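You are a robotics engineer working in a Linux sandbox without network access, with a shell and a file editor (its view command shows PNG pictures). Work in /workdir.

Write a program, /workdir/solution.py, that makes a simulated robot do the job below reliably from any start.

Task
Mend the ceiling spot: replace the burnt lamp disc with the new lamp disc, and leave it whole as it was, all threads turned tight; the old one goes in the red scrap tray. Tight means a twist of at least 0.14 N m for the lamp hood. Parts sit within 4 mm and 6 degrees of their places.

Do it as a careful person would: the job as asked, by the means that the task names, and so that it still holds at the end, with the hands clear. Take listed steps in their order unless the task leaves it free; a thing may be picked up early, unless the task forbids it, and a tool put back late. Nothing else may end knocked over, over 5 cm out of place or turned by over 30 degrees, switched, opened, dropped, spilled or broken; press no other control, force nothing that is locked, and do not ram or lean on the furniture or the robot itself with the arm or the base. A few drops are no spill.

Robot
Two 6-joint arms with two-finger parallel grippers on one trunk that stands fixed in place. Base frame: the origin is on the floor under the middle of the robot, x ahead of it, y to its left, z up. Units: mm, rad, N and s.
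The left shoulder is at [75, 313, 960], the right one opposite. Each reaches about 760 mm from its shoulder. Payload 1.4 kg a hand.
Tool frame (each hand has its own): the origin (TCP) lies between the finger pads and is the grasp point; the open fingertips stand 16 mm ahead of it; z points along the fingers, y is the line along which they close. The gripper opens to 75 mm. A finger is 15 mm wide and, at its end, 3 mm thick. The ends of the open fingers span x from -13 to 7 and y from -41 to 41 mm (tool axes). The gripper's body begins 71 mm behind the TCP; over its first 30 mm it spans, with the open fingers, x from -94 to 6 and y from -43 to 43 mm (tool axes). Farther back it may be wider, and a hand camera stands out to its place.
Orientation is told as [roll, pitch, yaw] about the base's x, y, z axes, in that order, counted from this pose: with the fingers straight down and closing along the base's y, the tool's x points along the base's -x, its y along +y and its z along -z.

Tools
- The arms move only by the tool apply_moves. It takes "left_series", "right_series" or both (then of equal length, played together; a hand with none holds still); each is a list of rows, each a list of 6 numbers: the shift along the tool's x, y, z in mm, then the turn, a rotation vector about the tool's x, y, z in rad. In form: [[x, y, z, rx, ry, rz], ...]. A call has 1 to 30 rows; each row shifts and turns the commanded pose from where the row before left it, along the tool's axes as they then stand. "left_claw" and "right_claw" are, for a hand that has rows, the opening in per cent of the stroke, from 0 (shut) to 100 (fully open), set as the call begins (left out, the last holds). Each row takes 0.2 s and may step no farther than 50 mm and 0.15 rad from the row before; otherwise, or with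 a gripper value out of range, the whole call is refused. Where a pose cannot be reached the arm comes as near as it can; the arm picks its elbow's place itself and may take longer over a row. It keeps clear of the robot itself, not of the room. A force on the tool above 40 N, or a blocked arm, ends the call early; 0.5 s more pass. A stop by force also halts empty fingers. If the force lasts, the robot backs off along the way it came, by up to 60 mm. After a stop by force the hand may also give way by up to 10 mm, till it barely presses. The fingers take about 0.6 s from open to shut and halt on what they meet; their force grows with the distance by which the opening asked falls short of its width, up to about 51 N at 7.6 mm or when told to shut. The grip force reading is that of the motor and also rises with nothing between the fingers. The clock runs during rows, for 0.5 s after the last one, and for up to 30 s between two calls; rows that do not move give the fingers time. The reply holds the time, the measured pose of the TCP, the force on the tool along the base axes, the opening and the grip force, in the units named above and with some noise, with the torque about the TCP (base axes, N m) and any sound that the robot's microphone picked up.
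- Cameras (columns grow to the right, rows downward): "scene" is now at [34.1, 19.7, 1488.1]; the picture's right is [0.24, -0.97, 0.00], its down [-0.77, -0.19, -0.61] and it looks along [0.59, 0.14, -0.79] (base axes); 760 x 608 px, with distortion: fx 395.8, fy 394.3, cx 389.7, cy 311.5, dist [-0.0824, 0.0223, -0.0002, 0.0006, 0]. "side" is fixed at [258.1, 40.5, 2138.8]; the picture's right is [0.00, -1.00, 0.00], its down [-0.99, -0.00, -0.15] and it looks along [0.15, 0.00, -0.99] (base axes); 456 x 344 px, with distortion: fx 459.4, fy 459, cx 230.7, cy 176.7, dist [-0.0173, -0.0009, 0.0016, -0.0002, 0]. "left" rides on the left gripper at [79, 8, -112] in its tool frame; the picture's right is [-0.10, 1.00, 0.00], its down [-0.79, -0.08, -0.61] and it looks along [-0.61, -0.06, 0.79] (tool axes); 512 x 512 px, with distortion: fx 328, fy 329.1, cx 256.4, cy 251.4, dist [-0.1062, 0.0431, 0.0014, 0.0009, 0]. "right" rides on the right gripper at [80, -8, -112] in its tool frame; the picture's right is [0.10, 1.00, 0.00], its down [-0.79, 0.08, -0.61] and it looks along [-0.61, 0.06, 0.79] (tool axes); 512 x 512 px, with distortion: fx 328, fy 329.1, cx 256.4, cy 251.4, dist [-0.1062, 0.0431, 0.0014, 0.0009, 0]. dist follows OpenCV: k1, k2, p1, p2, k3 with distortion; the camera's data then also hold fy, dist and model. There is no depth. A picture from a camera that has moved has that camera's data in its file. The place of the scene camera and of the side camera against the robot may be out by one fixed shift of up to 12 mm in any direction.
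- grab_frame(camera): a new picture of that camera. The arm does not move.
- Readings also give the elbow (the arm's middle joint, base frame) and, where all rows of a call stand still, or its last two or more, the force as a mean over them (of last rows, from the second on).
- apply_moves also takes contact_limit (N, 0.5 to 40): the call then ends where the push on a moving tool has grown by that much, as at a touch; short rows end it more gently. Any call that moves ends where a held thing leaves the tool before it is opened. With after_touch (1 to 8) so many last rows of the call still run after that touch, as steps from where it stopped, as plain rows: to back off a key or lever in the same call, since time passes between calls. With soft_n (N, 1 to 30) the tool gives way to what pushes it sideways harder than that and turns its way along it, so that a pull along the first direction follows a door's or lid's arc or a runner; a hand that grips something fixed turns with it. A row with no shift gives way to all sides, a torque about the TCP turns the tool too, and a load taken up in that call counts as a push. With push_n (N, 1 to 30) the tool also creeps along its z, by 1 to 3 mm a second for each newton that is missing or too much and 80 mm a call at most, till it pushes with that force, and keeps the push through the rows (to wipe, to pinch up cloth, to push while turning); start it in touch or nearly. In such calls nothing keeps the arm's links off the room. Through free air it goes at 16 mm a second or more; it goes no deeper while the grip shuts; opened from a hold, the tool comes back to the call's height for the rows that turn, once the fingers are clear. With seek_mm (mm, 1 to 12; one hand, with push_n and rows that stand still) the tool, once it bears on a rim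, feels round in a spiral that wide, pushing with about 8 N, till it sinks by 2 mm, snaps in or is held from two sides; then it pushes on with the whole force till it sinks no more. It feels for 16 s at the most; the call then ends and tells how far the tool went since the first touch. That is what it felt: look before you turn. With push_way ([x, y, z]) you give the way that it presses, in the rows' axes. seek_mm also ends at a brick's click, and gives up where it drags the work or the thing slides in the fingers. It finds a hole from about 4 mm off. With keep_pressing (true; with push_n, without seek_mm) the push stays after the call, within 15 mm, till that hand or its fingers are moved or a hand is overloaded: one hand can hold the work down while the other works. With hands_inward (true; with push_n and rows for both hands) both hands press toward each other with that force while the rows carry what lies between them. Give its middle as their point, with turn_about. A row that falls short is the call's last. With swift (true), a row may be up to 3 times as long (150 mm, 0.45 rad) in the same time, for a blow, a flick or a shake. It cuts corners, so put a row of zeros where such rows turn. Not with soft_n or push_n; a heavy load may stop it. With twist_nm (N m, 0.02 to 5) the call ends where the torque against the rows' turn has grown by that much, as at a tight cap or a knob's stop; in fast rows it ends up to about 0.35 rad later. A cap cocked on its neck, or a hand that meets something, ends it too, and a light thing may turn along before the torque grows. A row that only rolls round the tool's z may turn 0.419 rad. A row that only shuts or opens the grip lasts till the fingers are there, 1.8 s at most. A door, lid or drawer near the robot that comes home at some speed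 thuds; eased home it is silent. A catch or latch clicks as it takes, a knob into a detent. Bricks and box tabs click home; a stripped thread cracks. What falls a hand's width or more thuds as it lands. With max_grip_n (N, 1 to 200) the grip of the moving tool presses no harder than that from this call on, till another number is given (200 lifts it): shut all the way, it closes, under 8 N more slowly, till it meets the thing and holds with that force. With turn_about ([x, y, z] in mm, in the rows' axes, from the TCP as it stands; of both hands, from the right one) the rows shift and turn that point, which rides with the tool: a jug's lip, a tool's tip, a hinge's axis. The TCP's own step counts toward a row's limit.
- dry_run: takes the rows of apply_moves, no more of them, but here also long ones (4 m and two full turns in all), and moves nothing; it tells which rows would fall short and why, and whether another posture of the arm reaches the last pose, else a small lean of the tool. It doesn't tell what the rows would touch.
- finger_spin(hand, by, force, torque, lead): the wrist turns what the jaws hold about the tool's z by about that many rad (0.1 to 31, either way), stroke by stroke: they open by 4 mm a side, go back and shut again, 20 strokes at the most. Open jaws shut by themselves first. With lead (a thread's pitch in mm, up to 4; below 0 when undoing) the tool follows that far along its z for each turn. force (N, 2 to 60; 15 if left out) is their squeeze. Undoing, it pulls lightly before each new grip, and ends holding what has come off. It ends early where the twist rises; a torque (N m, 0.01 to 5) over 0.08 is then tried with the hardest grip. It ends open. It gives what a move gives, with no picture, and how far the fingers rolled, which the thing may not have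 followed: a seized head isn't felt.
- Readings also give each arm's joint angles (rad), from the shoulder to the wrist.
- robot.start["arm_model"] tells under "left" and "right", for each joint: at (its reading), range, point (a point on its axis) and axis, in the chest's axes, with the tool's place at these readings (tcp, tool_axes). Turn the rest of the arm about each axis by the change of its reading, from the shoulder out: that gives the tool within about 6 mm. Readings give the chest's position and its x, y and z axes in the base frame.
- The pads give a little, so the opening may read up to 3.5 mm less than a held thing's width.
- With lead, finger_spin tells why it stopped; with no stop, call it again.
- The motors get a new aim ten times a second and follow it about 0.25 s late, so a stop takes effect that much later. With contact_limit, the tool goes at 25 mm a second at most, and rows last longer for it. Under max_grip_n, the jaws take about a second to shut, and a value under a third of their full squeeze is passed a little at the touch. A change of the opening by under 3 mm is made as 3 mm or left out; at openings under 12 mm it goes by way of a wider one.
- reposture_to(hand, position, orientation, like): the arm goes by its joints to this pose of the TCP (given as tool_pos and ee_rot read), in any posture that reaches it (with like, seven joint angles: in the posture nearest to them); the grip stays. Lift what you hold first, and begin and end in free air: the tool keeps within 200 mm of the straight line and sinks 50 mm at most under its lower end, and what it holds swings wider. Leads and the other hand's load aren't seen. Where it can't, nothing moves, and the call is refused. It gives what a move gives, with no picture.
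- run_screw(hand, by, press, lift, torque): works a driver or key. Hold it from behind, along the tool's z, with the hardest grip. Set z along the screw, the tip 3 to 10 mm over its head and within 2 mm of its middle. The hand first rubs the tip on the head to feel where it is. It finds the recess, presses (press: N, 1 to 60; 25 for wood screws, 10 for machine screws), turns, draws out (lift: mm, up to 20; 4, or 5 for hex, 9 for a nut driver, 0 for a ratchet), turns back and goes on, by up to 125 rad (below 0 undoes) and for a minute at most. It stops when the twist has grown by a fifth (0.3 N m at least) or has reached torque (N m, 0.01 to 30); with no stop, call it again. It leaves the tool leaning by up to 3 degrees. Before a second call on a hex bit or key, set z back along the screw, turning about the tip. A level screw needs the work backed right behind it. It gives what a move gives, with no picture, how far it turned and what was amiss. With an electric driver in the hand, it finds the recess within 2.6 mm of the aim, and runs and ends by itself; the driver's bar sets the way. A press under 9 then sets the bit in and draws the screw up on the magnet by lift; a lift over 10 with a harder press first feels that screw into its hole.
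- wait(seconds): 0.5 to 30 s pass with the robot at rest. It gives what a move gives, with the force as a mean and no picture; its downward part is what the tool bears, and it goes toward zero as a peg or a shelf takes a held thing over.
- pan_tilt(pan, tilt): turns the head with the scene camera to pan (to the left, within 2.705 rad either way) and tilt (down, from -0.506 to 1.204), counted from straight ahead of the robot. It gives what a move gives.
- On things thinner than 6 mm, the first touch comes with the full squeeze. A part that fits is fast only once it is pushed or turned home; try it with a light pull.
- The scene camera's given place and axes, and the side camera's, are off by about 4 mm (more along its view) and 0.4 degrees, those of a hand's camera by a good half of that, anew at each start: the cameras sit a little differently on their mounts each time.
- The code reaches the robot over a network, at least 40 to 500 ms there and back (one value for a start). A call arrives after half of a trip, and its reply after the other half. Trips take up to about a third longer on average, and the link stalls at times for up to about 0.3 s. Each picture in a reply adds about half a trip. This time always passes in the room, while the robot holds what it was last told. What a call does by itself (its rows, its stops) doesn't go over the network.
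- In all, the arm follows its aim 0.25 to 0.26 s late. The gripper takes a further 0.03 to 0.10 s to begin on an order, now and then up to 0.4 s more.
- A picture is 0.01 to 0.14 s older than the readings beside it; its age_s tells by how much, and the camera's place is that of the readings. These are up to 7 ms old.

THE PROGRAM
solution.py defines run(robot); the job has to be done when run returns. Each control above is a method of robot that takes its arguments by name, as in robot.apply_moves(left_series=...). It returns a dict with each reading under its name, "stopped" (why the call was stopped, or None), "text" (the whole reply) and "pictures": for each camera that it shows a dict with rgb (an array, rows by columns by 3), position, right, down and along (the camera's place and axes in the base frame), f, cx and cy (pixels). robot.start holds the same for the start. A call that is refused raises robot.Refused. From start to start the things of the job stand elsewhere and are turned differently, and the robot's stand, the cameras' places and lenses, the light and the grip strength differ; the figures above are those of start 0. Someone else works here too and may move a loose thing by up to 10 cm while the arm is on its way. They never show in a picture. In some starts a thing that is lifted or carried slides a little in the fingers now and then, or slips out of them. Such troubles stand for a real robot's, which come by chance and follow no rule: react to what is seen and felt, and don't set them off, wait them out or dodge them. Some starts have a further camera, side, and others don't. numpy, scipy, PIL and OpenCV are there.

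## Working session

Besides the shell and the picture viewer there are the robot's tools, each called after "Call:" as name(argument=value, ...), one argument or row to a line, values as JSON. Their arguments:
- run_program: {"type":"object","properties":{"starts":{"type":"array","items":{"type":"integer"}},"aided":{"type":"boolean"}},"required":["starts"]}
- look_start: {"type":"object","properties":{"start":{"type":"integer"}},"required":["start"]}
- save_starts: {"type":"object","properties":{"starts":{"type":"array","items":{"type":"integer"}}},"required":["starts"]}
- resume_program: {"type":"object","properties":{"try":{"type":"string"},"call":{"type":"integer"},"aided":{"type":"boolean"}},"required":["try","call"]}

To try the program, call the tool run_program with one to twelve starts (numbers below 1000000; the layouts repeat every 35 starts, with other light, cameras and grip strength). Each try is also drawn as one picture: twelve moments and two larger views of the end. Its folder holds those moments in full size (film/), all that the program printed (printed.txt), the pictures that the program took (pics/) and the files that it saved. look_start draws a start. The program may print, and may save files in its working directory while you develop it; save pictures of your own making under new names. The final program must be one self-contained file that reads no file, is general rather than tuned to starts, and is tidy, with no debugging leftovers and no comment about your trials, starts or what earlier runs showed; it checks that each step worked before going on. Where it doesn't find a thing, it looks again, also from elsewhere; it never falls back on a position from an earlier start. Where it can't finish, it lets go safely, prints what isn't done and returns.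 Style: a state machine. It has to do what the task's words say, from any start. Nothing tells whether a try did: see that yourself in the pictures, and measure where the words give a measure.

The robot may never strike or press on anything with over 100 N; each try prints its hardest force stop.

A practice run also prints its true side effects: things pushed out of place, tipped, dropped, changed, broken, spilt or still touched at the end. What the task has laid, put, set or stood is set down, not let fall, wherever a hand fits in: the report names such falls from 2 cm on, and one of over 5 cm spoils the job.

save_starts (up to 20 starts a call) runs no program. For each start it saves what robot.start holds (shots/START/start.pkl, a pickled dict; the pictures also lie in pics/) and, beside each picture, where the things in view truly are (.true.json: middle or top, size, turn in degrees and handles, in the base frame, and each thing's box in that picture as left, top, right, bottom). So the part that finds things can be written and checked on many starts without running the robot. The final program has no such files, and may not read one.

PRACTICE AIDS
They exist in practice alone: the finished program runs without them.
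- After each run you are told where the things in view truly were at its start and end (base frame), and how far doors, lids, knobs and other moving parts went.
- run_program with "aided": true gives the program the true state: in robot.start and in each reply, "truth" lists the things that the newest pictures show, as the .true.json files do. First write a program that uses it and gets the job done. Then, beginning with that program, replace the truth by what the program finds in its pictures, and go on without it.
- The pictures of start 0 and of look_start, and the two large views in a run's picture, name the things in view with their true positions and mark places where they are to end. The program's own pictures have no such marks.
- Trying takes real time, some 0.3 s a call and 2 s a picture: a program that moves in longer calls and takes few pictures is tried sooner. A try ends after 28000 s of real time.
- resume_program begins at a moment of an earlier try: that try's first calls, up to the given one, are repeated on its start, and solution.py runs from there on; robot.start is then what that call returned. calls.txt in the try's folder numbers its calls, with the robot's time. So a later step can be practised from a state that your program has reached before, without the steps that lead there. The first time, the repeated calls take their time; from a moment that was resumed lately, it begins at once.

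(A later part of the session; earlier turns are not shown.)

```bash
cd /workdir/dev; cat p6_job.py
```

```text
# ---------------------------------------------------------------- the job

HEAD_POSES = ((0.15, 1.0), (0.7, 0.9), (-0.45, 0.9))
TOUR = ((0, 0.3), (0, 0.05), (-0.9, 0.1), (-0.8, 0.5), (-0.4, 0.7), (0, 0.55), (0.4, 0.7), (0.8, 0.5), (0.9, 0.1))
NUDGES = ((0, 0), (0, 0), (-1.2, 0), (1.2, 0), (0, 0), (0, -1.2), (0, 1.2), (-2.2, 0), (0, 0), (2.2, 0))
LIGHT_PRESS, FIRM_PRESS = 10.0, 25.0
TIGHT_TWIST, LEAST_TWIST = 0.22, 0.17
MOST_TROUBLES = 16

Seating = namedtuple("Seating", "evidence rise good under part body")


class Job:
    """The state machine. Each state is a method that returns the next state.

    mounted: the pieces on the base, from below. crooked: the part on top of them, if it does not sit well.
    loose: the parts that stand on the table. leads: places to look at first for what is missing.
    """

    def __init__(self, robot):
        self.robot = robot
        self.arms = [Arm(robot, side) for side in SHOULDER]
        self.burnt, self.new = (Part(name, DISC, 18, 3, 52, 58) for name in ("burnt disc", "new disc"))
        self.optics = [Part("reflector", REFLECTOR, 24, 5, 64, 70), Part("lens", LENS, 17, 8.5, 82, 88),
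                       Part("louvre", LOUVRE, 16, 8.5, 93, 99)]
        self.hood = Part("hood", HOOD, 73, 40, HOOD_TIGHT, 109, (97, 76, 57), width=58, weight=0.45)
        self.piles = [pile(self.optics[i:j]) for i, j in itertools.combinations(range(4), 2)]
        self.singles = [self.hood, self.new, self.burnt]
        self.mounted, self.wanted = ([disc, *self.optics, self.hood] for disc in (self.burnt, self.new))
        self.loose, self.leads, self.false_leads = [], [], []
        self.thread, self.tight, self.scrapped, self.crooked, self.unsure = THREAD, False, False, None, False
        self.table, self.scene_shift, self.seen_close = TABLE_GUESS, np.zeros(3), False
        self.spot = self.tray = self.overview = self.head_pose = self.planner = None
        self.nudges = itertools.cycle(NUDGES)

    def run(self):
        state, troubles = self.survey, 0
        while state:
            try:
                state = state()
            except (Trouble, self.robot.Refused) as trouble:
                print("Trouble in %s: %s" % (state.__name__, trouble))
                troubles += 1
                state = self.recover if troubles < MOST_TROUBLES else self.give_up

    # ------------------------------------------------------------ states

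    def survey(self):
        """Takes the arms out of the head's view and finds everything anew."""
        self.park()
        expected, self.loose, self.tray, self.overview = self.loose, [], None, None
        for pose in HEAD_POSES:
            view = self.head_view(pose)
            if not self.overview and self.find_spot(view):
                self.overview, self.head_pose = view, pose
            if self.overview:
                view.wood = self.overview.table_tint(self.spot)
                view.blockers += self.standing()
                self.find_again(view, expected)
                self.find_anew(view, expected + self.singles, np.array([430, 60, self.table]), 430)
                if self.tray and not any(map(self.lacks, expected + self.singles)):
                    break
        self.leads += [part.body.foot for part in expected if part not in self.loose]
        if not self.overview:
            raise Trouble("the spot is not in sight")
        self.map_room()
        return self.decide

    def decide(self):
        if not any(arm.calibrated for arm in self.arms):
            return self.learn_arm
        if self.unsure:
            return self.inspect
        if self.anything_missing():
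            return self.search
        self.leads = []
        if self.hood in self.loose and not self.hood.body.stands():
            return self.stand_up
        if self.crooked or self.mounted != self.wanted[:len(self.mounted)]:
            return self.unscrew if self.thread > 0 else self.take_off
        if not self.scrapped:
            return self.scrap
        if self.mounted != self.wanted:
            return self.put_on
        return self.finish if self.tight else self.tighten

    def learn_arm(self):
        arm = self.planner.sweep(self.hood, self.site_of(self.hood)).arm
        self.calibrate(arm, self.spot, 12, 4)
        self.table, arm.shift = arm.cal.x[20], np.zeros(3)
        self.place_spot(arm.cal.x[18:], close=True)
        return self.survey

    def inspect(self):
        """Finds out what is on the base and how it sits."""
        view = self.look_at(self.spot.point(60), (200, 240, 290))
        if not view:
            raise Trouble("no hand can look at the spot")
        base = self.see_base(view, None, 22)
        order = [self.new if self.scrapped else self.burnt, *self.optics, self.hood]
        bare = Seating(view.refine(Body(self.stack([]), base.foot), base, (2, 2, 0.006)).evidence, 0, True, [], None, None)
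        fits = [self.measure(view, order[:order.index(p.pieces[0])], p) for p in (order[0], *self.piles, self.hood)]
        top = max([bare] + [fit for fit in fits if fit.rise > -5], key=lambda fit: fit.evidence)
        self.mounted, self.crooked = top.under + (top.part.pieces if top.part else []), None
        if not top.good:
            self.crooked, top.part.body = top.part, top.body
        if top.part is not self.hood or abs(top.rise) > 1.5:
            self.set_thread(self.thread_at(self.hood.seat + top.rise) if top.part is self.hood else 0)
            self.tight = False
        self.loose = [part for part in self.loose if not set(part.pieces) & set(self.mounted)]
        self.place_spot(self.spot.foot, close=True)
        self.unsure = False
        return self.survey

    def search(self):
        """Looks with the hands' cameras for what the head has not found."""
        last, visited = self.leads[-1] if self.leads else self.spot.foot, []
        things = [place for place in self.planner.room.small_things() if span(place, last) < 300]
        around = grid(np.array([400, 60, self.table]), 150, 300, 150).reshape(-1, 3)
        for place in (p for places in (things, self.leads, around) for p in sorted(places, key=lambda p: span(p, last))):
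            if self.planner.room.near_table(place) and all(span(place, other) > 50 for other in visited):
                visited.append(place)
                view = self.look_at(at_height(place, self.table), (260, 300, 350))
                if view:
                    view.blockers += self.standing()
                    self.find_anew(view, self.piles + self.singles, at_height(place, self.table), 170)
                    self.find_lying_hood(view, at_height(place, self.table), 110)
                    self.map_room()
            if not self.anything_missing():
                self.park()
                return self.decide
        if self.hood in self.loose and self.hood.body.stands() and any(map(self.lacks, self.optics)):
            self.leads.append(self.hood.body.foot)
            self.carry(self.hood, None)
        raise Trouble("not found: " + ", ".join([piece.name for piece in self.missing()] or ["the tray"]))

    def stand_up(self):
        """Puts a toppled hood back on its foot, which is the end with the grooves."""
        hood, view = self.hood, self.look_at(self.hood.body.middle(), (200, 240, 290))
        body = view and view.find(Body(HOOD_TUBE, hood.body.foot, hood.body.axis), 22, hood.body.spread(22))
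        if not body or body.quality < GOOD_FIT:
            self.lose(hood)
        ends = [Body(HOOD_GROOVES, body.foot, body.axis), Body(HOOD_GROOVES, body.point(hood.height), -body.axis)]
        self.place_part(hood, max(ends, key=view.edginess))
        plan = self.planner.righting(hood)
        self.park(but=plan.arm)
        self.pick(plan.arm, hood, plan.yaw_from, plan.lean_from)
        plan.arm.rise(35)
        R = attitude(plan.yaw_to, plan.lean_to)
        held = plan.arm.hold.body(np.zeros(3), R)
        self.travel(plan.arm, (at_height(plan.goal.foot - held.middle(), self.table + 28 - held.lowest()), R))
        self.stand(plan.arm)
        return self.survey

    def unscrew(self):
        sweep = self.reach_hood()
        self.tight, stiff = False, True
        while self.thread > -0.7:
            yaw = self.grip_hood(sweep, sweep.low)
            if stiff:
                self.turn_hood(sweep, min(0.55, sweep.high - yaw), self.firm_press(sweep.arm))
                stiff = False
            self.turn_hood(sweep, sweep.high - facing(sweep.arm.pose()[1]), LIGHT_PRESS)
            self.release_hood(sweep)
        self.set_thread(0)
        self.withdraw(sweep)
        return self.survey

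    def take_off(self):
        tops = [part for part in self.piles + self.singles if part.pieces == self.mounted[-len(part.pieces):]]
        part = self.crooked or max(tops, key=lambda top: len(top.pieces))
        self.carry(part, self.tray_site() if part is self.burnt else None)
        return self.survey

    def scrap(self):
        self.carry(self.burnt, self.tray_site())
        return self.survey

    def put_on(self):
        part = next(part for part in self.loose if part.pieces[0] is self.wanted[len(self.mounted)])
        self.carry(part, self.base_site(part))
        return self.survey

    def tighten(self):
        """Runs the hood down under a light press, and pulls it tight in short turns under a firm one."""
        sweep = self.reach_hood()
        arm, idle, firm, pulled = sweep.arm, [], [], False
        while not pulled and self.thread < THREAD + 2.5 * np.pi:
            room = self.grip_hood(sweep, sweep.high) - sweep.low
            free_run = min(THREAD - 1.3 - self.thread, room)
            if free_run > 0.2 and not firm:
                idle.append(self.turn_hood(sweep, -free_run, LIGHT_PRESS))
                room -= free_run
                if idle[-1] > self.running_twist(idle[:-1]) + 0.13:
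                    firm.append(idle.pop())
            press = self.firm_press(arm) if room > 0.1 else 0
            middle, balance = arm.local(self.spot.point(self.hood.seat + self.hood.grip)), np.zeros(6)
            while room > 0.1 and not pulled and span(arm.place(middle), self.spot.foot) < 8:
                firm.append(self.turn_hood(sweep, -0.11, press, balance))
                balance += 0.6 * np.r_[level(arm.force), 1000 * level(arm.torque)]
                room -= 0.11
                pulled = self.feels_tight(np.array(firm) - self.running_twist(idle))
            self.release_hood(sweep)
        self.withdraw(sweep)
        self.set_thread(THREAD)
        view = arm.look()
        self.see_base(view, self.mounted, 22)
        seating = self.measure(view, self.mounted[:-1], self.hood)
        self.tight = pulled and seating.good and seating.rise < 2
        if not self.tight:
            raise Trouble("the hood has not screwed down tight")
        return self.survey

    def finish(self):
        print("Done: the new disc is in, the hood is tight and the burnt disc lies in the tray.")
        return None

    def recover(self):
        """Takes the hands up from whatever they were at, and notes a part that has been lost."""
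        for arm in self.arms:
            if arm.pose()[0][2] > self.table + 230 and not arm.hold:
                continue
            self.unsure = True
            arm.mishaps.append(arm.pose())
            arm.follow([arm.pose()] * 3, touching=True)
            if arm.hold:
                self.leads += list(np.linspace(arm.hold.origin, arm.held().foot, 4))
                if abs(arm.gap - arm.hold.part.width) > 5:
                    arm.hold = None
                elif arm.hold.part.pieces[0] in self.mounted:
                    self.touch_down(arm, at_height(arm.held().foot, self.table + arm.hold.part.seat))
                    arm.hold = None
            if not arm.hold:
                arm.claw(OPEN)
            self.lift_clear(arm)
        return self.put_aside

    def put_aside(self):
        """Sets down, by touch, whatever is still in the fingers."""
        for arm in self.arms:
            if arm.hold:
                part, place = arm.hold.part, self.bare_place(arm)
                if not place:
                    self.park()
                    place = self.bare_place(arm)
                if not place:
                    raise Trouble("there is no free place for the %s" % part.name)
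                self.travel(arm, arm.bringing(place[0].foot + 40 * UP, place[1]))
                self.stand(arm)
                if part in self.piles:
                    self.loose.remove(part)
                    self.leads.append(part.body.foot)
        return self.survey

    def give_up(self):
        for step in (self.recover, self.put_aside, self.stand_holds, self.park):
            try:
                if self.planner:
                    step()
            except (Trouble, self.robot.Refused) as trouble:
                print("Trouble while letting go: %s" % trouble)
        open_steps = [] if self.scrapped else ["the burnt disc is not in the tray"]
        open_steps += ["the %s is not in place" % piece.name for piece in self.wanted if piece not in self.mounted]
        open_steps += ["the %s sits crooked" % self.crooked.name] if self.crooked else []
        open_steps += [] if self.tight else ["the hood is not tightened"]
        print("Not done: " + "; ".join(open_steps or ["the last look at the table"]))
        return None

    # ------------------------------------------------------------ what is where

    def missing(self):
        parts = self.loose + [arm.hold.part for arm in self.arms if arm.hold] + [self.burnt] * self.scrapped
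        known = self.mounted + [piece for part in parts for piece in part.pieces]
        return [piece for piece in self.singles + self.optics if piece not in known]

    def lacks(self, part):
        return set(part.pieces) <= set(self.missing())

    def anything_missing(self):
        return bool(self.missing()) or not (self.tray or self.scrapped)

    def standing(self):
        return [self.spot] + [part.body for part in self.loose]

    def bodies(self):
        return self.standing() + ([self.tray.body] if self.tray else [])

    def stack(self, pieces):
        """The shape of the base with these pieces on it; None stands for pieces that are not known."""
        if pieces is None:
            return FLANGE + Shape(solids=[(29, 38, 118)])
        if self.hood in pieces:
            return FLANGE + HOOD.raised(self.hood.seat)
        return FLANGE + NECK + (piled(pieces, 0) if pieces else PIN)

    def under(self, part):
        return self.mounted[:self.mounted.index(part.pieces[0])]

    def set_thread(self, angle):
        self.thread = angle
        self.hood.seat = float(np.interp(angle, (0, THREAD), (HOOD_LOOSE, HOOD_TIGHT)))

    @staticmethod
    def thread_at(height):
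        return float(np.interp(height, (HOOD_TIGHT, HOOD_LOOSE), (THREAD, 0)))

    def place_spot(self, foot, close=False):
        self.spot = Body(self.stack(self.mounted), at_height(foot, self.table))
< truncated lines 309-429 >
...of its target" % arm.side)
        arm.calibrated, arm.wood = True, np.nanmedian(tints, 0)

    def enlist(self, arm, target):
        if not arm.calibrated:
            self.calibrate(arm, target, 8, 3)

    def look_at(self, point, distances):
        """A picture of a point by whichever hand gets there, or None."""
        for arm in sorted(self.arms, key=lambda a: span(point, SHOULDER[a.side]) - 200 * a.calibrated):
            for lean, turn in itertools.product((0.2, 0.45, -0.1, 0.7), (0, 0.7, -0.7)):
                if self.planner.vantage(arm, point, turn, lean, distances):
                    self.park(but=arm)
                    self.enlist(arm, self.spot)
                    pose = self.planner.vantage(arm, point, turn, lean, distances)
                    if pose:
                        self.travel(arm, pose)
                        return arm.look()
        return None

    def see_base(self, view, pieces, reach):
        body = view.find(Body(self.stack(pieces), self.spot.foot), reach, (reach, 3, 0.006))
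        if body.quality < GOOD_FIT:
            raise Trouble("the spot is not where it was")
        self.place_spot(body.foot, close=True)
        return body

    def measure(self, view, under, part):
        """How a part sits on top of others on the base."""
        top = view.find_widely(Body(part.shape, self.spot.point(part.seat + 1)), 10, (5, 5, 0.08), 0.32)
        view.blockers.append(top)
        base = view.find(Body(self.stack(under), self.spot.foot), 6, (6, 3, 0.006))
        view.blockers.pop()
        sight = top.point(part.height / 2) - view.eye
        aside = unit(np.cross(UP, sight))
        offset, upward = top.point(part.height / 2) - base.point(part.seat + part.height / 2), np.cross(sight, aside)
        rise, tilt = (offset @ upward) / upward[2], np.linalg.norm(np.cross(top.axis, base.axis))
        good = min(top.quality, base.quality) > GOOD_FIT and max(abs(rise), abs(offset @ aside)) < 3 and tilt < 0.08
        return Seating(top.evidence + base.evidence, rise, good, under, part, top)

    def see_part(self, arm, part, reach):
        """Where a standing or mounted part is, by the hand's camera."""
        view = arm.look()
        if part is self.crooked:
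            self.see_base(view, None, reach)
            body = view.find_widely(part.body, reach, (5, 5, 0.08), 0.15)
            if body.quality < GOOD_FIT:
                raise Trouble("the %s is not seen on the base" % part.name)
            part.body = body
        elif part in self.loose:
            body = view.find(part.body, reach, part.body.spread(reach))
            if body.confirms(part.body):
                self.place_part(part, body)
            elif shown_share(view, part.body) > 0.35:
                self.lose(part)
            else:
                body = part.body
        else:
            base = self.see_base(view, self.mounted, reach)
            body = Body(part.shape, base.point(part.seat), base.axis)
        return body

    def see_hold(self, arm):
        """Checks how the part sits in the fingers; gives the picture, with the part as a blocker."""
        view, part = arm.look(), arm.hold.part
        before = arm.held()
        body = view.find_widely(before, 10, (5, 5, 0.06), 0.22, part.slide)
        if abs(arm.gap - part.width) > 3.5 or not body.confirms(before):
            raise Trouble("the %s is not in the fingers as it should be" % part.name)
        still = view.refine(before, before, (0.2, 0.3, 0.003), (2, 1.5, 1.5))
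        if still.quality > body.quality - 0.06:
            body = still
        arm.hold.settle(body, *arm.pose())
        view.blockers.append(body)
        return view

    # ------------------------------------------------------------ moving and carrying

    def travel(self, arm, pose):
        arm.move(*self.planner.path(arm, *pose))

    def park(self, but=None):
        for arm in self.arms:
            R = attitude(PARK_YAW[arm.side], arm.hold.lean() if arm.hold else 0.1)
            places = [arm.rest(out) + up * UP for out in (210, 270, 330) for up in (45, 0)]
            p = next((p for p in places if arm.margin(p, R) > 0), places[0])
            if arm is not but and np.linalg.norm(arm.pose()[0] - p) > 25:
                waypoints = self.planner.path(arm, p, R) if self.planner else [(p, R)]
                arm.move(*waypoints, step=28 if arm.hold else 42, turn=0.13)

    def lift_clear(self, arm):
        """Rises straight up, as far as the arm reaches, till hand and load are over the spot's top."""
        p, R = arm.pose()
        lowest = min(p[2] - 18, arm.held().foot[2] if arm.hold else np.inf)
        heights = [h for h in np.arange(10, self.table + 135 - lowest, 10) if arm.margin(p + h * UP, R) > -0.03]
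        if heights:
            arm.rise(heights[-1], step=8)

    def approach(self, arm, part, yaw, lean):
        """Brings the open fingers down round a part; along its axis if it sits crooked."""
        body = part.body if part in self.loose or part is self.crooked else Body(part.shape, self.spot.point(part.seat))
        self.enlist(arm, body if part in self.loose and body.stands() else self.spot)
        if arm.gap < OPEN - 3:
            arm.claw(OPEN)
        tip, bias = pad_tip(lean), np.zeros(3)

        def pose_over(body, height):
            way = body.axis if part is self.crooked else UP
            R = rot(turn_onto(UP, way)) @ attitude(yaw, lean)
            return part.grasp(body) + height * way - R @ tip, R

        depth = body.highest() - part.grasp(body)[2]
        self.travel(arm, pose_over(body, depth + HOVER + 2))
        body = self.see_part(arm, part, 22)
        arm.move(pose_over(body, depth + 7), pose_over(body, 9), step=9)
        for attempt in range(9):
            goal = part.grasp(self.see_part(arm, part, 8)) + 0.6 * UP
            miss = arm.place(tip) - goal
            leeway = 1 + 0.12 * attempt
            if -1.7 < miss[2] < 1.7 * leeway or part is self.hood and abs(miss[2]) < 5:
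                if np.hypot(*miss[:2]) < 2.5 * leeway:
                    return
            if attempt > 1:
                bias = np.clip(bias - 0.6 * miss, -4, 4)
            if miss[2] < 1.7:
                arm.rise(10)
            arm.glide(tip, goal + bias)
        raise Trouble("the fingers do not settle round the %s" % part.name)

    def carry(self, part, goal):
        plan = self.planner.carry(part, self.site_of(part), goal)
        self.pick(plan.arm, part, plan.yaw_from, plan.lean_from)
        deliver = {"table": self.set_down, "tray": self.lay_in_tray, "base": self.mount}[plan.goal.kind]
        deliver(plan.arm, plan.goal, attitude(plan.yaw_to, plan.lean_to))

    def pick(self, arm, part, yaw, lean):
        self.approach(arm, part, yaw, lean)
        arm.claw(0)
        if abs(arm.gap - part.width + 0.7) > 2.2:
            raise Trouble("the fingers have not closed on the %s" % part.name)
        arm.hold = Hold(part, self.see_part(arm, part, 5), *arm.pose())
        p, R = arm.pose()
        if part in self.loose:
            self.loose.remove(part)
            self.planner.bodies = self.bodies()
            arm.move((p + part.hover() * UP, R), step=9)
            return
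        if part is self.crooked:
            self.unsure = True
            arm.move(arm.bringing(at_height(self.spot.foot, arm.held().foot[2] + 4), R), step=2, turn=0.03, touching=True)
            p, R = arm.pose()
        arm.move((p + 10 * UP, R), step=4)
        base = self.see_hold(arm).find(Body(self.stack(self.under(part)), self.spot.point(4)), 8, (5, 8, 0.03))
        if base.foot[2] > self.table + 4:
            self.set_thread(np.pi if part is self.hood else 0)
            raise Trouble("the base comes up with the %s" % part.name)
        arm.move((p + (part.entry + part.hover() - part.seat) * UP, R), step=9)
        self.mounted, self.crooked = self.under(part), None
        self.set_thread(0)
        self.place_spot(self.spot.foot, self.seen_close)

    @staticmethod
    def touch_down(arm, foot):
        """Lowers the held part till it stands at foot, or on something higher."""
        for height in (*np.arange(arm.held().foot[2] - foot[2] - 9, 3, -9), -2.5, -6, -10):
            arm.glide(arm.hold.foot, foot + height * UP, touching=True, upright=height > 0)
            reached = arm.held().foot[2] - foot[2]
            if reached > height + (1.2 if height < 0 and reached < 5 else 8):
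                break

    @staticmethod
    def let_go(arm, opening, rise):
        arm.hold = None
        arm.claw(opening)
        arm.rise(rise)

    def stand(self, arm):
        """Stands the held part on the table under it."""
        part, body = arm.hold.part, arm.held()
        self.touch_down(arm, body.foot + (self.table - body.lowest()) * UP)
        self.place_part(part, arm.held())
        self.let_go(arm, OPEN, part.headroom())

    def stand_holds(self):
        for arm in self.arms:
            if arm.hold:
                self.stand(arm)

    def set_down(self, arm, site, R):
        self.travel(arm, arm.bringing(site.foot + arm.hold.part.hover() * UP, R))
        self.see_hold(arm)
        arm.move(arm.bringing(site.foot + 9 * UP, R), step=8)
        self.stand(arm)

    def lay_in_tray(self, arm, site, R):
        self.travel(arm, arm.bringing(site.foot + site.rise * UP, R))
        tray = Tray(self.see_hold(arm), self.tray.body.foot, 30)
        if tray.body.quality < 0.3 or span(tray.body.foot, site.foot) > 18:
            raise Trouble("the tray is not where it was")
        foot = (site.foot + tray.body.point(TRAY_FLOOR)) / 2
        arm.move(arm.bringing(foot + 9 * UP, R), step=9)
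        self.touch_down(arm, foot)
        self.leads.append(foot)
        self.let_go(arm, self.burnt.width + 9, site.rise)
        self.scrapped = tray.holds_disc(arm.look())

    def mount(self, arm, site, R):
        """Puts the held part on the base; where it lands high, lifts it and tries a little aside."""
        part = arm.hold.part
        self.travel(arm, arm.bringing(self.spot.point(part.entry + part.hover()), R))
        self.see_base(self.see_hold(arm), self.mounted, 22)
        for nudge in itertools.islice(self.nudges, 4):
            if self.slip_on(arm, R, nudge):
                break
            arm.rise(self.table + part.entry + 14 - arm.held().foot[2], step=7)
        else:
            raise Trouble("the %s does not go on" % part.name)
        self.mounted, self.nudges = self.mounted + part.pieces, itertools.cycle(NUDGES)
        self.place_spot(self.spot.foot, close=True)
        self.let_go(arm, OPEN, part.headroom())
        if not self.measure(arm.look(), self.under(part), part).good:
            raise Trouble("the %s does not seem to sit well" % part.name)

    def slip_on(self, arm, R, nudge):
        """Lowers the held part by sight, on a slant, so that no joint turns back. Tells whether it got home."""
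        part, bearing = arm.hold.part, arm.bearing(self.spot.foot)
        across = heading(bearing + np.pi / 2)
        aside = nudge[0] * heading(bearing) + nudge[1] * across
        arm.move(arm.bringing(self.spot.point(part.entry + HOVER) + 7 * across, R), step=7)
        base = self.see_base(self.see_hold(arm), self.mounted, 8)
        for height, slant in ((13, 3.5), (6, 0.5), (2.5, 0)):
            goal = base.point(part.entry + height) + aside + slant * across
            if slant or span(arm.held().foot, goal) > 1.1:
                arm.glide(arm.hold.foot, goal, touching=not slant, upright=True)
                base = self.see_base(self.see_hold(arm), self.mounted, 6)
        for height in (*part.stops, part.seat - 1.5):
            for deeper in (0, 2):
                arm.glide(arm.hold.foot, base.point(height - deeper) + aside, touching=True, upright=height > part.seat)
                base = self.see_base(self.see_hold(arm), self.mounted, 6)
                if arm.held().foot[2] - base.foot[2] < height + (7 if height > part.seat else 4.3):
                    break
            else:
                return False
            aside = np.zeros(3)
        return True

    # ------------------------------------------------------------ the hood's thread

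    def reach_hood(self):
        sweep = self.planner.sweep(self.hood, self.site_of(self.hood))
        self.approach(sweep.arm, self.hood, sweep.yaw, sweep.lean)
        return sweep

    def swing_to(self, sweep, yaw):
        """Takes the open hand round the hood's axis till it faces yaw."""
        start, point = facing(sweep.arm.pose()[1]), self.spot.point(self.hood.seat + self.hood.grip)
        yaws = np.linspace(start, yaw, int(abs(yaw - start) / 0.12) + 2)
        sweep.arm.follow(eased([grip_pose(point, a, sweep.lean) for a in yaws]))

    def grip_hood(self, sweep, yaw):
        """Shuts the fingers on the hood with the hand facing yaw; gives the yaw reached."""
        arm, tip = sweep.arm, pad_tip(sweep.lean)
        self.swing_to(sweep, yaw)
        for _ in range(2):
            goal = self.see_part(arm, self.hood, 14).point(self.hood.grip)
            if span(arm.place(tip), goal) < 3:
                break
            arm.glide(tip, goal)
        arm.claw(0)
        if abs(arm.gap - self.hood.width) > 3.5:
            raise Trouble("the fingers have not closed on the hood")
        return facing(arm.pose()[1])

    @staticmethod
    def firm_press(arm):
        """Presses the held hood down so that the table holds the base; gives the force that the arm allows."""
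        arm.follow([arm.pose()] * 2, press=14)
        return min(FIRM_PRESS, 14 + 32 - np.linalg.norm(arm.force))

    def turn_hood(self, sweep, angle, press, balance=np.zeros(6)):
        """Turns the held hood anticlockwise by angle while pressing down; gives the twist at the end."""
        arm, (p, R) = sweep.arm, sweep.arm.pose()
        turns = [rot(UP * a) for a in np.r_[0, np.linspace(0, angle, int(abs(angle) / 0.12) + 2)]]
        try:
            arm.follow(eased([(self.spot.foot + turn @ (p - self.spot.foot), turn @ R) for turn in turns]), press,
                       lean_on=balance)
        finally:
            self.set_thread(self.thread - (facing(arm.pose()[1]) - facing(R)) * (0.96 if angle > 0 else 1))
        return float(arm.torque[2])

    @staticmethod
    def running_twist(readings):
        return float(np.median([0.05] + readings))

    def feels_tight(self, twists):
        """The twist has risen well over what is asked, or has stayed over it while the base turns along."""
        risen = len(twists) > 1 and twists[-1] > TIGHT_TWIST and twists[-2] > 0.1
        return bool(risen or len(twists) > 5 and np.median(twists[-6:]) > LEAST_TWIST)

    @staticmethod
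    def release_hood(sweep):
        sweep.arm.follow([sweep.arm.pose()] * 2, touching=True)
        sweep.arm.claw(OPEN)

    def withdraw(self, sweep):
        self.swing_to(sweep, sweep.yaw)
        sweep.arm.rise(self.hood.headroom())


def run(robot):
    Job(robot).run()
```

```bash
cd /workdir/dev; sed -n 305,432p p6_job.py
```

```text
        return float(np.interp(height, (HOOD_TIGHT, HOOD_LOOSE), (THREAD, 0)))

    def place_spot(self, foot, close=False):
        self.spot = Body(self.stack(self.mounted), at_height(foot, self.table))
        self.seen_close = close
        if self.planner:
            self.planner.bodies = self.bodies()

    def place_part(self, part, body):
        part.body = Body(part.shape, body.foot, body.axis).at_rest(self.table)
        self.loose = [other for other in self.loose if other is not part] + [part]
        if self.planner:
            self.planner.bodies = self.bodies()

    def lose(self, part):
        self.false_leads.append(part.body.foot)
        self.leads.append(part.body.foot)
        self.loose.remove(part)
        raise Trouble("the %s is not where it was" % part.name)

    def head_view(self, pose):
        self.robot.pan_tilt(pan=pose[0], tilt=pose[1])
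        view = View(self.robot.grab_frame(camera="scene")["pictures"]["scene"])
        view.eye += self.scene_shift
        view.blockers.append(PLATE)
        return view

    def find_spot(self, view):
        """Finds the spot with the scene camera, and shifts that camera to agree with the hand's."""
        shapes = [self.stack(self.mounted)] + [self.stack(None)] * self.unsure
        for shape in shapes if self.spot else ():
            body = view.find(Body(shape, self.spot.foot), 22, (15, 3, 0.01))
            if body.quality > 0.55:
                shift = self.seen_close * (self.spot.foot - body.foot)
                view.eye += shift
                self.scene_shift += shift
                self.place_spot(body.foot + shift)
                return True
        for shape in shapes:
            body = view.search(shape, np.array([430, 60, self.table]), 430, lambda v, b: is_white(v, b, 38, 7.6))
            if body and body.quality > 0.5:
                self.place_spot(body.foot)
                return True
        return False

    def find_again(self, view, parts):
        """Finds parts where they were; one whose place does not show is taken to be still there."""
        for part in filter(self.lacks, parts):
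            body = part.body.at_rest(self.table)
            if shown_share(view, body) > 0.7:
                body = view.find(body, 10, body.spread(8))
                if body.quality < GOOD_FIT or not self.looks_like(part, view, body):
                    continue
            self.place_part(part, body)
            view.blockers.append(part.body)

    def find_anew(self, view, parts, centre, reach):
        """Finds the tray and missing parts within reach of centre; of rival fits the best supported one counts."""
        if not self.tray:
            tray = Tray(view, centre, reach - 70)
            self.tray = tray if tray.body.quality > 0.6 else None
        if self.tray and self.lacks(self.burnt):
            self.scrapped = self.tray.holds_disc(view)
        fits = [(view.search(part.shape, centre, reach, lambda v, b: self.looks_like(part, v, b)), part)
                for part in dict.fromkeys(parts) if self.lacks(part)]
        for body, part in sorted((fit for fit in fits if fit[0]), key=lambda fit: -fit[0].evidence):
            if body.quality > GOOD_FIT and self.lacks(part) and self.looks_like(part, view, body):
                self.place_part(part, body)
                view.blockers.append(part.body)

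    def find_lying_hood(self, view, centre, reach):
        if self.lacks(self.hood):
            body = view.search(HOOD_TUBE, centre, reach, lambda v, b: self.looks_like(self.hood, v, b),
                               [heading(yaw) for yaw in np.arange(12) * np.pi / 12])
            if body and body.quality > 0.55:
                self.place_part(self.hood, body)

    def looks_like(self, part, view, body):
        crowded = any(span(body.middle(), other.middle()) < body.shape.radius() + min(other.shape.radius(), 45) - 6
                      for other in self.bodies())
        refuted = sum(span(body.foot, lead) < 15 for lead in self.false_leads) > 1
        if crowded or refuted or shown_share(view, body) < 0.55 or not on_table(view, body):
            return False
        return part is not self.new or is_white(view, body, 19, 12)

    def map_room(self):
        self.planner = Planner(Room(self.overview, self.table, self.bodies()), self.arms, self.bodies())

    def bare_place(self, arm):
        """A place for the held part that a new picture shows to be bare, or None."""
        view = self.head_view(self.head_pose)
        view.wood = self.overview.wood
        self.planner.room.bare = Room(view, self.table, self.bodies()).bare
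        return self.planner.resting_place(arm)

    def base_site(self, part):
        return Site("base", self.spot.point(part.seat), max(part.headroom(), part.entry + part.hover() - part.seat), self.spot)

    def tray_site(self):
        return Site("tray", self.tray.body.point(TRAY_FLOOR), 45, self.tray.body, self.tray.yaw)

    def site_of(self, part):
        return Site("table", part.body.foot, part.headroom(), part.body) if part in self.loose else self.base_site(part)

    # ------------------------------------------------------------ looking closely

    def calibrate(self, arm, target, across, height):
        """Learns where the hand truly is by looking at a standing body from several sides.

        The arm is shifted so that it agrees with what is known of where that body stands.
        """
        arm.cal, arm.shift, tints = Calibration(arm.side, target.foot, across, height), np.zeros(3), []
        for turn, lean in TOUR:
            pose = self.planner.vantage(arm, target.point(target.shape.top() / 2), turn, lean)
            if pose:
                self.travel(arm, pose)
                view = arm.look()
                view.blockers += self.planner.others(target)
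                body = view.find_widely(target, 20 if arm.cal.agreeing > 1 else 55, (20, 20, 0.08), 0.15)
                if body.quality > SURE_FIT:
                    arm.cal.observe(arm.joints(), view.eye, body, arm.shift)
                    arm.shift = target.foot - arm.cal.x[18:]
                    tints.append(view.table_tint(body))
        if arm.cal.agreeing < 3:
            raise Trouble("the %s hand's camera has lost sight of its target" % arm.side)
        arm.calibrated, arm.wood = True, np.nanmedian(tints, 0)

    def enlist(self, arm, target):
```

```bash
cd /workdir/dev; cat p1_geom.py p2_vision.py
```

```text
import itertools
from collections import namedtuple

import cv2
import numpy as np
from scipy.spatial import ConvexHull

# ---------------------------------------------------------------- geometry

EX, EY, UP = np.eye(3)
DOWN = np.diag([-1.0, 1.0, -1.0])


def unit(v):
    return v / np.maximum(np.linalg.norm(v, axis=-1, keepdims=True), 1e-12)


def rot(v):
    return cv2.Rodrigues(np.array(v, float))[0]


def rotvec(R):
    sine = np.array([R[2, 1] - R[1, 2], R[0, 2] - R[2, 0], R[1, 0] - R[0, 1]]) / 2
    return unit(sine) * np.arctan2(np.linalg.norm(sine), (np.trace(R) - 1) / 2)


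def turn_onto(a, b):
    """The smallest turn that takes direction a to direction b, as a rotation vector."""
    c = np.cross(a, b)
    return unit(c) * np.arctan2(np.linalg.norm(c), a @ b)


def attitude(yaw, lean):
    """Tool axes for a hand that faces yaw, with its fingers leaning forward by lean."""
    return rot(UP * yaw) @ rot(-EY * lean) @ DOWN


def facing(R):
    return float(np.arctan2(-R[0, 1], R[1, 1]))


def between(R, end_R, share):
    """Tool axes part of the way from one attitude to another, never swinging round the back."""
    swing = facing(end_R) - facing(R)
    rest = rotvec(rot(-UP * swing) @ end_R @ R.T)
    return rot(UP * swing * share) @ rot(rest * share) @ R


def heading(yaw):
    return np.array([np.cos(yaw), np.sin(yaw), 0.0])


def level(v):
    return np.array([v[0], v[1], 0.0])


def span(a, b):
    return float(np.hypot(a[0] - b[0], a[1] - b[1]))


def at_height(p, z):
    return np.array([p[0], p[1], z], float)


def grid(centre, half_x, half_y, step):
    x, y = np.meshgrid(np.arange(-half_x, half_x + 1, step), np.arange(-half_y, half_y + 1, step), indexing="ij")
    return centre + np.dstack([x, y, 0 * x])


# ---------------------------------------------------------------- kinematics

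SHOULDER = {"left": np.array([60.0, 300.0, 960.0]), "right": np.array([60.0, -300.0, 960.0])}
JOINT_AXES = np.array([UP, EY, EY, EY, EX, UP])
LINKS = np.array([[20, 0, 0], [0, 0, 264], [-60, 0, 245], [0, 0, 74], [0, 0, 0], [44, 0, 166.3]])
JOINT_LOW = np.array([-1.9, -1.0, 0.62, -1.45, -1.2, -1.95])
JOINT_HIGH = np.array([1.9, 1.95, 2.9, 1.47, 1.2, 1.95])


def chain(side, q):
    """Points on the six joint axes and the TCP, the axes, and the tool's orientation."""
    points, axes, R = [SHOULDER[side]], [], np.eye(3)
    for angle, axis, link in zip(q, JOINT_AXES, LINKS):
        axes.append(R @ axis)
        R = R @ rot(axis * angle)
        points.append(points[-1] + R @ link)
    return np.array(points), np.array(axes), R


def forward(side, q):
    points, _, R = chain(side, q)
    return points[-1], R


def jacobian(side, q):
    points, axes, _ = chain(side, q)
    return np.vstack([np.cross(axes, points[-1] - points[:-1]).T, axes.T])


def inverse(side, p, R):
    """Joint angles (elbow up) for a tool pose; out of reach gives a straight elbow."""
    wrist = p - R @ LINKS[5] - SHOULDER[side]
    swing = np.arctan2(wrist[1], wrist[0])
    M = rot(-UP * swing) @ R
    pitch = np.arctan2(M[0, 2], M[2, 2]) % (2 * np.pi)
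    out = np.hypot(wrist[0], wrist[1]) - LINKS[0, 0] - LINKS[3, 2] * np.sin(pitch)
    up = wrist[2] - LINKS[3, 2] * np.cos(pitch)
    upper, fore = np.linalg.norm(LINKS[1:3], axis=1)
    bend = np.arccos(np.clip((out**2 + up**2 - upper**2 - fore**2) / (2 * upper * fore), -1, 1))
    lift = np.arctan2(out, up) - np.arctan2(fore * np.sin(bend), upper + fore * np.cos(bend))
    elbow = bend + np.arctan2(-LINKS[2, 0], LINKS[2, 2])
    return np.array([swing, lift, elbow, pitch - lift - elbow,
                     -np.arcsin(np.clip(M[1, 2], -1, 1)), np.arctan2(M[1, 0], M[1, 1])])


# ---------------------------------------------------------------- edge fitting

FAINT_FIT, GOOD_FIT, SURE_FIT = 0.35, 0.45, 0.63


class Shape:
    """A round body, in mm from its foot.

    rims: (radius, height, contrast, side); contrast 1 is bright inside, -1 dark inside, 0 either.
    walls: (radius, low, high) cylinders whose silhouette shows.
    solids: (radius, low, high) cylinders that hide what is behind them.
    """

    def __init__(self, rims=(), walls=(), solids=()):
        self.rims, self.walls, self.solids = list(rims), list(walls), list(solids)

    def raised(self, dz):
        return Shape([(r, h + dz, c, s) for r, h, c, s in self.rims],
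                     [(r, a + dz, b + dz) for r, a, b in self.walls],
                     [(r, a + dz, b + dz) for r, a, b in self.solids])

    def covered(self):
        """What still shows when another piece sits on top."""
        return Shape([rim for rim in self.rims if rim[3] == "near" and rim[1] < self.top() - 2], (), self.solids)

    def radius(self):
        return max(r for r, _, _ in self.solids)

    def top(self):
        return max(high for _, _, high in self.solids)

    def __add__(self, other):
        return Shape(self.rims + other.rims, self.walls + other.walls, self.solids + other.solids)


class Body:
    """A shape at a place.

    A fit adds its quality (the share of the outline that lies on edges), its evidence (which also
    grows with the outline's length, to compare different shapes) and its covariance.
    """

    def __init__(self, shape, foot, axis=UP, quality=0.0):
        self.shape, self.foot, self.axis = shape, np.array(foot, float), np.array(axis, float)
        self.quality, self.evidence, self.cov = quality, 0.0, None

    def axes(self):
        across = unit(np.cross(self.axis, EX if abs(self.axis[0]) < 0.9 else EY))
        return np.array([across, np.cross(self.axis, across), self.axis])

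    def point(self, height):
        return self.foot + height * self.axis

    def middle(self):
        return self.point(self.shape.top() / 2)

    def confirms(self, guess):
        """Whether this fit can be trusted; a faint one can where it agrees with what was expected."""
        return self.quality > (FAINT_FIT if span(self.foot, guess.foot) < 3 else GOOD_FIT)

    def stands(self):
        return self.axis[2] > 0.75

    def lowest(self):
        return self.foot[2] - (self.shape.radius() + 1) * np.hypot(*self.axis[:2])

    def highest(self):
        return self.point(self.shape.top())[2] + self.foot[2] - self.lowest()

    def moved(self, shift):
        return Body(self.shape, self.foot + shift, self.axis)

    def turned(self, turn):
        """The body turned about its middle by a rotation vector."""
        axis = rot(turn) @ self.axis
        return Body(self.shape, self.middle() - axis * self.shape.top() / 2, axis)

    def at_rest(self, floor):
        """The body as it stands or lies on a floor."""
        body = self.turned(turn_onto(self.axis, UP if self.stands() else unit(level(self.axis))))
        return body.moved((floor - body.lowest()) * UP)

    def spread(self, across):
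        """How far a fit may take a body at rest from where it is thought to be."""
        return across, 3, 0.008 if self.stands() else 0.12

    def hides(self, points, eye, grow=0.0):
        B = self.axes()
        X = (points - self.foot) @ B.T
        d = (eye - points) @ B.T
        rise = np.where(np.abs(d[:, 2]) < 1e-6, 1e-6, d[:, 2])
        nearest = -(X[:, :2] * d[:, :2]).sum(1) / np.maximum((d[:, :2] ** 2).sum(1), 1e-9)
        hidden = np.zeros(len(X), bool)
        for r, low, high in self.shape.solids:
            a, b = (low - grow - X[:, 2]) / rise, (high + grow - X[:, 2]) / rise
            t0, t1 = np.maximum(np.minimum(a, b), 0), np.minimum(np.maximum(a, b), 1)
            t = np.clip(nearest, t0, t1)[:, None]
            hidden |= (t1 > t0) & (np.linalg.norm(X[:, :2] + t * d[:, :2], axis=1) < r + grow)
        return hidden


class View:
    """One picture with its camera, and the means to find bodies in it by their edges."""

    def __init__(self, picture):
        self.rgb = np.asarray(picture["rgb"])
        self.eye = np.array(picture["position"], float)
        u, _, vt = np.linalg.svd(np.array([picture[k] for k in ("right", "down", "along")], float))
        self.axes = u @ vt
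        self.focal = np.array([picture["f"], picture.get("fy", picture["f"])])
        self.centre = np.array([picture["cx"], picture["cy"]])
        self.dist = np.array(picture.get("dist", np.zeros(5)), float)
        image = self.rgb.astype(np.float32)
        tones = np.dstack([image @ np.float32([0.1, 0.35, 0.55]), 1.5 * (image[..., 0] - image[..., 2])])
        self.light = cv2.GaussianBlur(tones[..., 0], (0, 0), 2.5) + 14
        sharp = cv2.GaussianBlur(tones, (0, 0), 0.8) - 0.8 * cv2.GaussianBlur(tones, (0, 0), 3.0)
        self.slopes = np.dstack([cv2.Sobel(sharp, cv2.CV_32F, 1, 0), cv2.Sobel(sharp, cv2.CV_32F, 0, 1)]) / 8
        self.grain = float(np.median(np.abs(self.slopes[::3, ::3, 1])))
        self.colour = np.log(cv2.GaussianBlur(image, (0, 0), 1.0) + 8)
        self.free = np.zeros(image.shape[:2], np.uint8)
        self.free[3:-3, 3:-3] = 1
        self.blockers, self.wood, self.deepest_shade = [], None, -0.8

    def pixel(self, points):
        Y = (points - self.eye) @ self.axes.T
        depth = np.maximum(Y[..., 2], 1e-3)
        x, y = np.clip(Y[..., 0] / depth, -9, 9), np.clip(Y[..., 1] / depth, -9, 9)
        r = np.minimum(x * x + y * y, 2.5)
        k1, k2, p1, p2, k3 = self.dist
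        gain = 1 + r * (k1 + r * (k2 + r * k3))
        return np.stack([x * gain + 2 * p1 * x * y + p2 * (r + 2 * x * x),
                         y * gain + p1 * (r + 2 * y * y) + 2 * p2 * x * y], -1) * self.focal + self.centre

    def ray(self, pixel):
        K = np.array([[self.focal[0], 0, self.centre[0]], [0, self.focal[1], self.centre[1]], [0, 0, 1]])
        x, y = cv2.undistortPoints(np.array(pixel, float).reshape(1, 1, 2), K, self.dist).ravel()
        return unit(np.array([x, y, 1.0]) @ self.axes)

    @staticmethod
    def sample(image, pixels, how=cv2.INTER_LINEAR):
        flat = pixels.reshape(-1, 2).astype(np.float32)
        width = min(len(flat), 4096)
        grid = np.vstack([flat, np.zeros((-len(flat) % width, 2), np.float32)]).reshape(-1, width, 2)
        values = cv2.remap(image, grid, None, how).reshape((-1,) + image.shape[2:])
        return values[:len(flat)].reshape(pixels.shape[:-1] + image.shape[2:])

    def sees(self, pixels):
        return self.sample(self.free, pixels, cv2.INTER_NEAREST) > 0

    def shows(self, points):
        """Which points lie in the picture with nothing known in front of them."""
        flat = points.reshape(-1, 3)
        seen = self.sees(self.pixel(flat))
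        for blocker in self.blockers:
            seen &= ~blocker.hides(flat, self.eye, 4.0)
        return seen.reshape(points.shape[:-1])

    def tint(self, points):
        """Brightness, redness and warmth at the points, on a log scale."""
        red, green, blue = np.moveaxis(self.sample(self.colour, self.pixel(points)), -1, 0)
        return np.stack([green, red - green, red - blue], -1)

    def ring(self, body, radius, height):
        """The points that show of a circle round the body's axis."""
        turn = np.linspace(0, 2 * np.pi, 36, endpoint=False)
        points = body.point(height) + radius * np.c_[np.cos(turn), np.sin(turn)] @ body.axes()[:2]
        return points[self.shows(points) & ~body.hides(points, self.eye)]

    def usual_tint(self, points):
        return np.median(self.tint(points), 0) if len(points) > 8 else np.full(3, np.nan)

    def table_tint(self, body):
        """The tint of the table round a body that stands on it."""
        points = np.vstack([self.ring(body, radius, 0) for radius in (60, 75, 90, 105)])
        return self.usual_tint(points[points[:, 0] < body.foot[0] + 40])

    def is_wood(self, points):
        light, red, warm = np.moveaxis(self.tint(points) - self.wood, -1, 0)
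        fade = 0.05 * np.clip(-0.8 - light, 0, None)
        return ((light > self.deepest_shade) & (light < 0.5) & (red > -0.09 - fade) & (red < 0.16)
                & (warm > -0.14 - 2 * fade) & (warm < 0.26))

    def edge(self, pixels, normals, contrast, how=cv2.INTER_LINEAR):
        g = self.sample(self.slopes, pixels, how)
        tone = g[..., 0] * normals[..., 0] + g[..., 2] * normals[..., 1]
        hue = g[..., 1] * normals[..., 0] + g[..., 3] * normals[..., 1]
        fall = np.where(contrast == 0, np.abs(tone), -contrast * tone)
        return np.hypot(np.maximum(fall, 0), hue * (fall > -0.3 * np.abs(hue)))

    def outline(self, body, spacing=3.0):
        """The body's visible edges: points, pixels, outward normals in the picture, contrast, number."""
        B = body.axes()
        eye = B @ (self.eye - body.foot)
        azimuth, off_axis = np.arctan2(eye[1], eye[0]), np.hypot(eye[0], eye[1])
        density = self.focal[0] / np.linalg.norm(eye) / spacing
        rows = []
        for k, (r, h, contrast, side) in enumerate(body.shape.rims):
            turn = np.linspace(0, 2 * np.pi, int(np.clip(2 * np.pi * r * density, 20, 110)), endpoint=False)
            if side != "all":
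                turn = turn[(np.cos(turn) * off_axis > r) == (side == "near")]
            c, s, one = np.cos(turn + azimuth), np.sin(turn + azimuth), np.ones(len(turn))
            rows.append(np.c_[r * c, r * s, h * one, -s, c, 0 * one, contrast * one, k * one])
        for k, (r, low, high) in enumerate(body.shape.walls, len(rows)):
            n = int(np.clip((high - low) * density * off_axis / np.linalg.norm(eye), 2, 40))
            for side in (-1, 1) if off_axis > 1.15 * r else ():
                x, y, _ = r * heading(azimuth + side * np.arccos(r / off_axis))
                rows.append([[x, y, z, 0, 0, side, 0, k] for z in np.linspace(low, high, n)])
        rows = np.vstack(rows)
        points = body.foot + rows[:, :3] @ B
        hidden = body.hides(points, self.eye)
        for blocker in self.blockers:
            hidden |= blocker.hides(points, self.eye, 2.0)
        points, rows = points[~hidden], rows[~hidden]
        pixels = self.pixel(points)
        along = unit(self.pixel(points + 0.1 * rows[:, 3:6] @ B) - pixels)
        return points, pixels, np.c_[-along[:, 1], along[:, 0]], rows[:, 6], rows[:, 7]

    def sweep(self, body, reach):
        """Slides the outline over the picture, up to reach mm; gives the best score and place."""
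        points, pixels, normals, contrast, _ = self.outline(body, 5.0)
        if len(points) < 8:
            return 0.0, body
        middle = points.mean(0)
        distance = np.linalg.norm(middle - self.eye)
        steps = np.ceil(min(reach * self.focal[0] / distance, 100) / 1.5)
        grid = np.arange(-steps, steps + 1) * 1.5
        shifts = np.stack(np.meshgrid(grid, grid), -1).reshape(-1, 1, 2)
        trial = pixels + shifts
        e = self.edge(trial, normals, contrast) / np.maximum(self.sample(self.light, trial), 14)
        score = np.where(self.sees(trial), e / (e + 0.05), 0.2).mean(1)
        best = score.argmax()
        place = self.eye + self.ray(self.pixel(middle) + shifts[best, 0]) * distance
        return float(score[best]), body.moved(place - middle)

    def offsets(self, points, pixels, normals, contrast, width):
        """For each outline point: the way to the picture's edge, its weight, and pixels per mm."""
        t = np.arange(-width - 1, width + 1.01, 0.5)
        line = pixels[:, None] + t[:, None] * normals[:, None]
        along = np.c_[-normals[:, 1], normals[:, 0]][:, None]
        light = self.sample(self.light, pixels)
        e = sum(self.edge(line + k * along, normals[:, None], contrast[:, None], cv2.INTER_CUBIC)
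                for k in (-1, 0, 1)) / 3 / light[:, None]
        mid = e[:, 1:-1]
        merit = mid / (mid + 0.04) * ((mid >= e[:, :-2]) & (mid > e[:, 2:])) * np.exp(-0.5 * (t[1:-1] / width) ** 2)
        i, k = np.arange(len(e)), merit.argmax(1) + 1
        before, peak, after = e[i, k - 1], e[i, k], e[i, k + 1]
        way = t[k] + 0.25 * np.clip((before - after) / np.minimum(before - 2 * peak + after, -1e-9), -1, 1)
        weight = np.where(merit.max(1) > 0, peak**2 / (peak**2 + np.maximum(0.025, 2 * self.grain / light) ** 2), 0)
        gain = np.stack([((self.pixel(points + 0.1 * b) - pixels) * normals).sum(1) * 10 for b in np.eye(3)], 1)
        return way, weight, gain

    def refine(self, start, prior, spread, widths=(5, 3, 2, 1.5, 1.5)):
        """Fits place and tilt to the edges; spread (across, height, tilt) ties it to the prior."""
        body = Body(start.shape, start.foot, start.axis)
        tie = np.diag(np.array(spread, float)[[0, 0, 1, 2, 2, 2]] ** -2)
        for width in widths:
            points, pixels, normals, contrast, _ = self.outline(body)
            seen = self.sees(pixels) if len(points) else np.zeros(0, bool)
            if seen.sum() < 12:
                return Body(start.shape, start.foot, start.axis)
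            way, weight, gain = self.offsets(points[seen], pixels[seen], normals[seen], contrast[seen], width)
            lever = np.cross(points[seen] - body.foot, gain)
            J = np.c_[gain, lever - np.outer(lever @ body.axis, body.axis)]
            pull = tie @ np.r_[prior.foot - body.foot, turn_onto(body.axis, prior.axis)]
            step = np.zeros(6)
            for scale in (width, width / 2, width / 3, max(width / 4, 0.4)):
                w = weight / (1 + ((way - J @ step) / scale) ** 2) ** 2 / 1.5**2
                information = J.T @ (J * w[:, None]) + tie
                step = np.linalg.solve(information, J.T @ (w * way) + pull)
            body = Body(body.shape, body.foot + step[:3], rot(step[3:]) @ body.axis)
        support = float((weight * (np.abs(way - J @ step) < 0.9)).sum())
        body.quality, body.evidence = support / max(seen.sum(), 0.5 * len(seen)), support - 0.4 * seen.sum()
        body.cov = np.linalg.inv(information)
        return body

    def find(self, guess, reach, spread):
        """The best fit of a body within about reach mm of a guess."""
        depth = unit(guess.foot - self.eye)
        nearer = [d for d in (0, -1, 1, -2, 2) if abs(d) * 8 <= reach]
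        starts = sorted((self.sweep(guess.moved(depth * d * 8), reach) for d in nearer), key=lambda s: -s[0])
        return max((self.refine(start, guess, spread) for _, start in starts[:2]), key=lambda b: b.quality)

    def find_widely(self, guess, reach, spread, tilt, slide=0):
        """As find; where that fails, also tries the body tilted by up to tilt and slid down by up to slide."""
        near = self.find(guess, reach, spread)
        if near.quality > SURE_FIT:
            return near
        lower, reach = guess.moved(-slide / 2 * guess.axis), reach + (slide + tilt * guess.shape.top()) / 2
        turns = [t for t in grid(np.zeros(3), 300, 300, 100).reshape(-1, 3) / 1000 if np.linalg.norm(t) < tilt]
        starts = sorted((self.sweep(lower.turned(t @ guess.axes()), reach) for t in turns), key=lambda s: -s[0])
        far = max((self.find(start, 16, spread) for _, start in starts[:3]), key=lambda b: b.quality)
        return far if far.quality > max(SURE_FIT, near.quality + 0.08) else near

    def search(self, shape, centre, reach, fits, axes=(UP,)):
        """The best fit of a body at rest on the level of centre and within reach of it, or None."""
        tile = abs(self.eye[2] - centre[2]) / 10 + 12
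        tiles = grid(centre, reach // tile * tile, reach // tile * tile, tile).reshape(-1, 3)
        tiles = tiles[self.sees(self.pixel(tiles)) & (np.linalg.norm(tiles - centre, axis=1) < reach + tile / 2)]
        starts = [Body(shape, foot - axis * shape.top() / 2, axis).at_rest(centre[2]) for foot in tiles for axis in axes]
        guesses = []
        for _, body in sorted((self.sweep(start, 0.55 * tile) for start in starts), key=lambda s: -s[0]):
            sight = body.middle() - self.eye
            guess = body.moved(sight * (centre[2] - body.lowest()) / sight[2])
            if len(guesses) < 8 and fits(self, guess):
                guesses.append(guess)
        found = [self.find(guess, 7, guess.spread(8)) for guess in guesses]
        return max((body for body in found if fits(self, body)), key=lambda b: b.quality, default=None)

    def edginess(self, body):
        """How marked the edges are along a body's outline."""
        _, pixels, normals, contrast, _ = self.outline(body)
        strength = (self.edge(pixels, normals, contrast) / self.sample(self.light, pixels))[self.sees(pixels)]
        return np.median(strength) if len(strength) > 30 else np.nan
```

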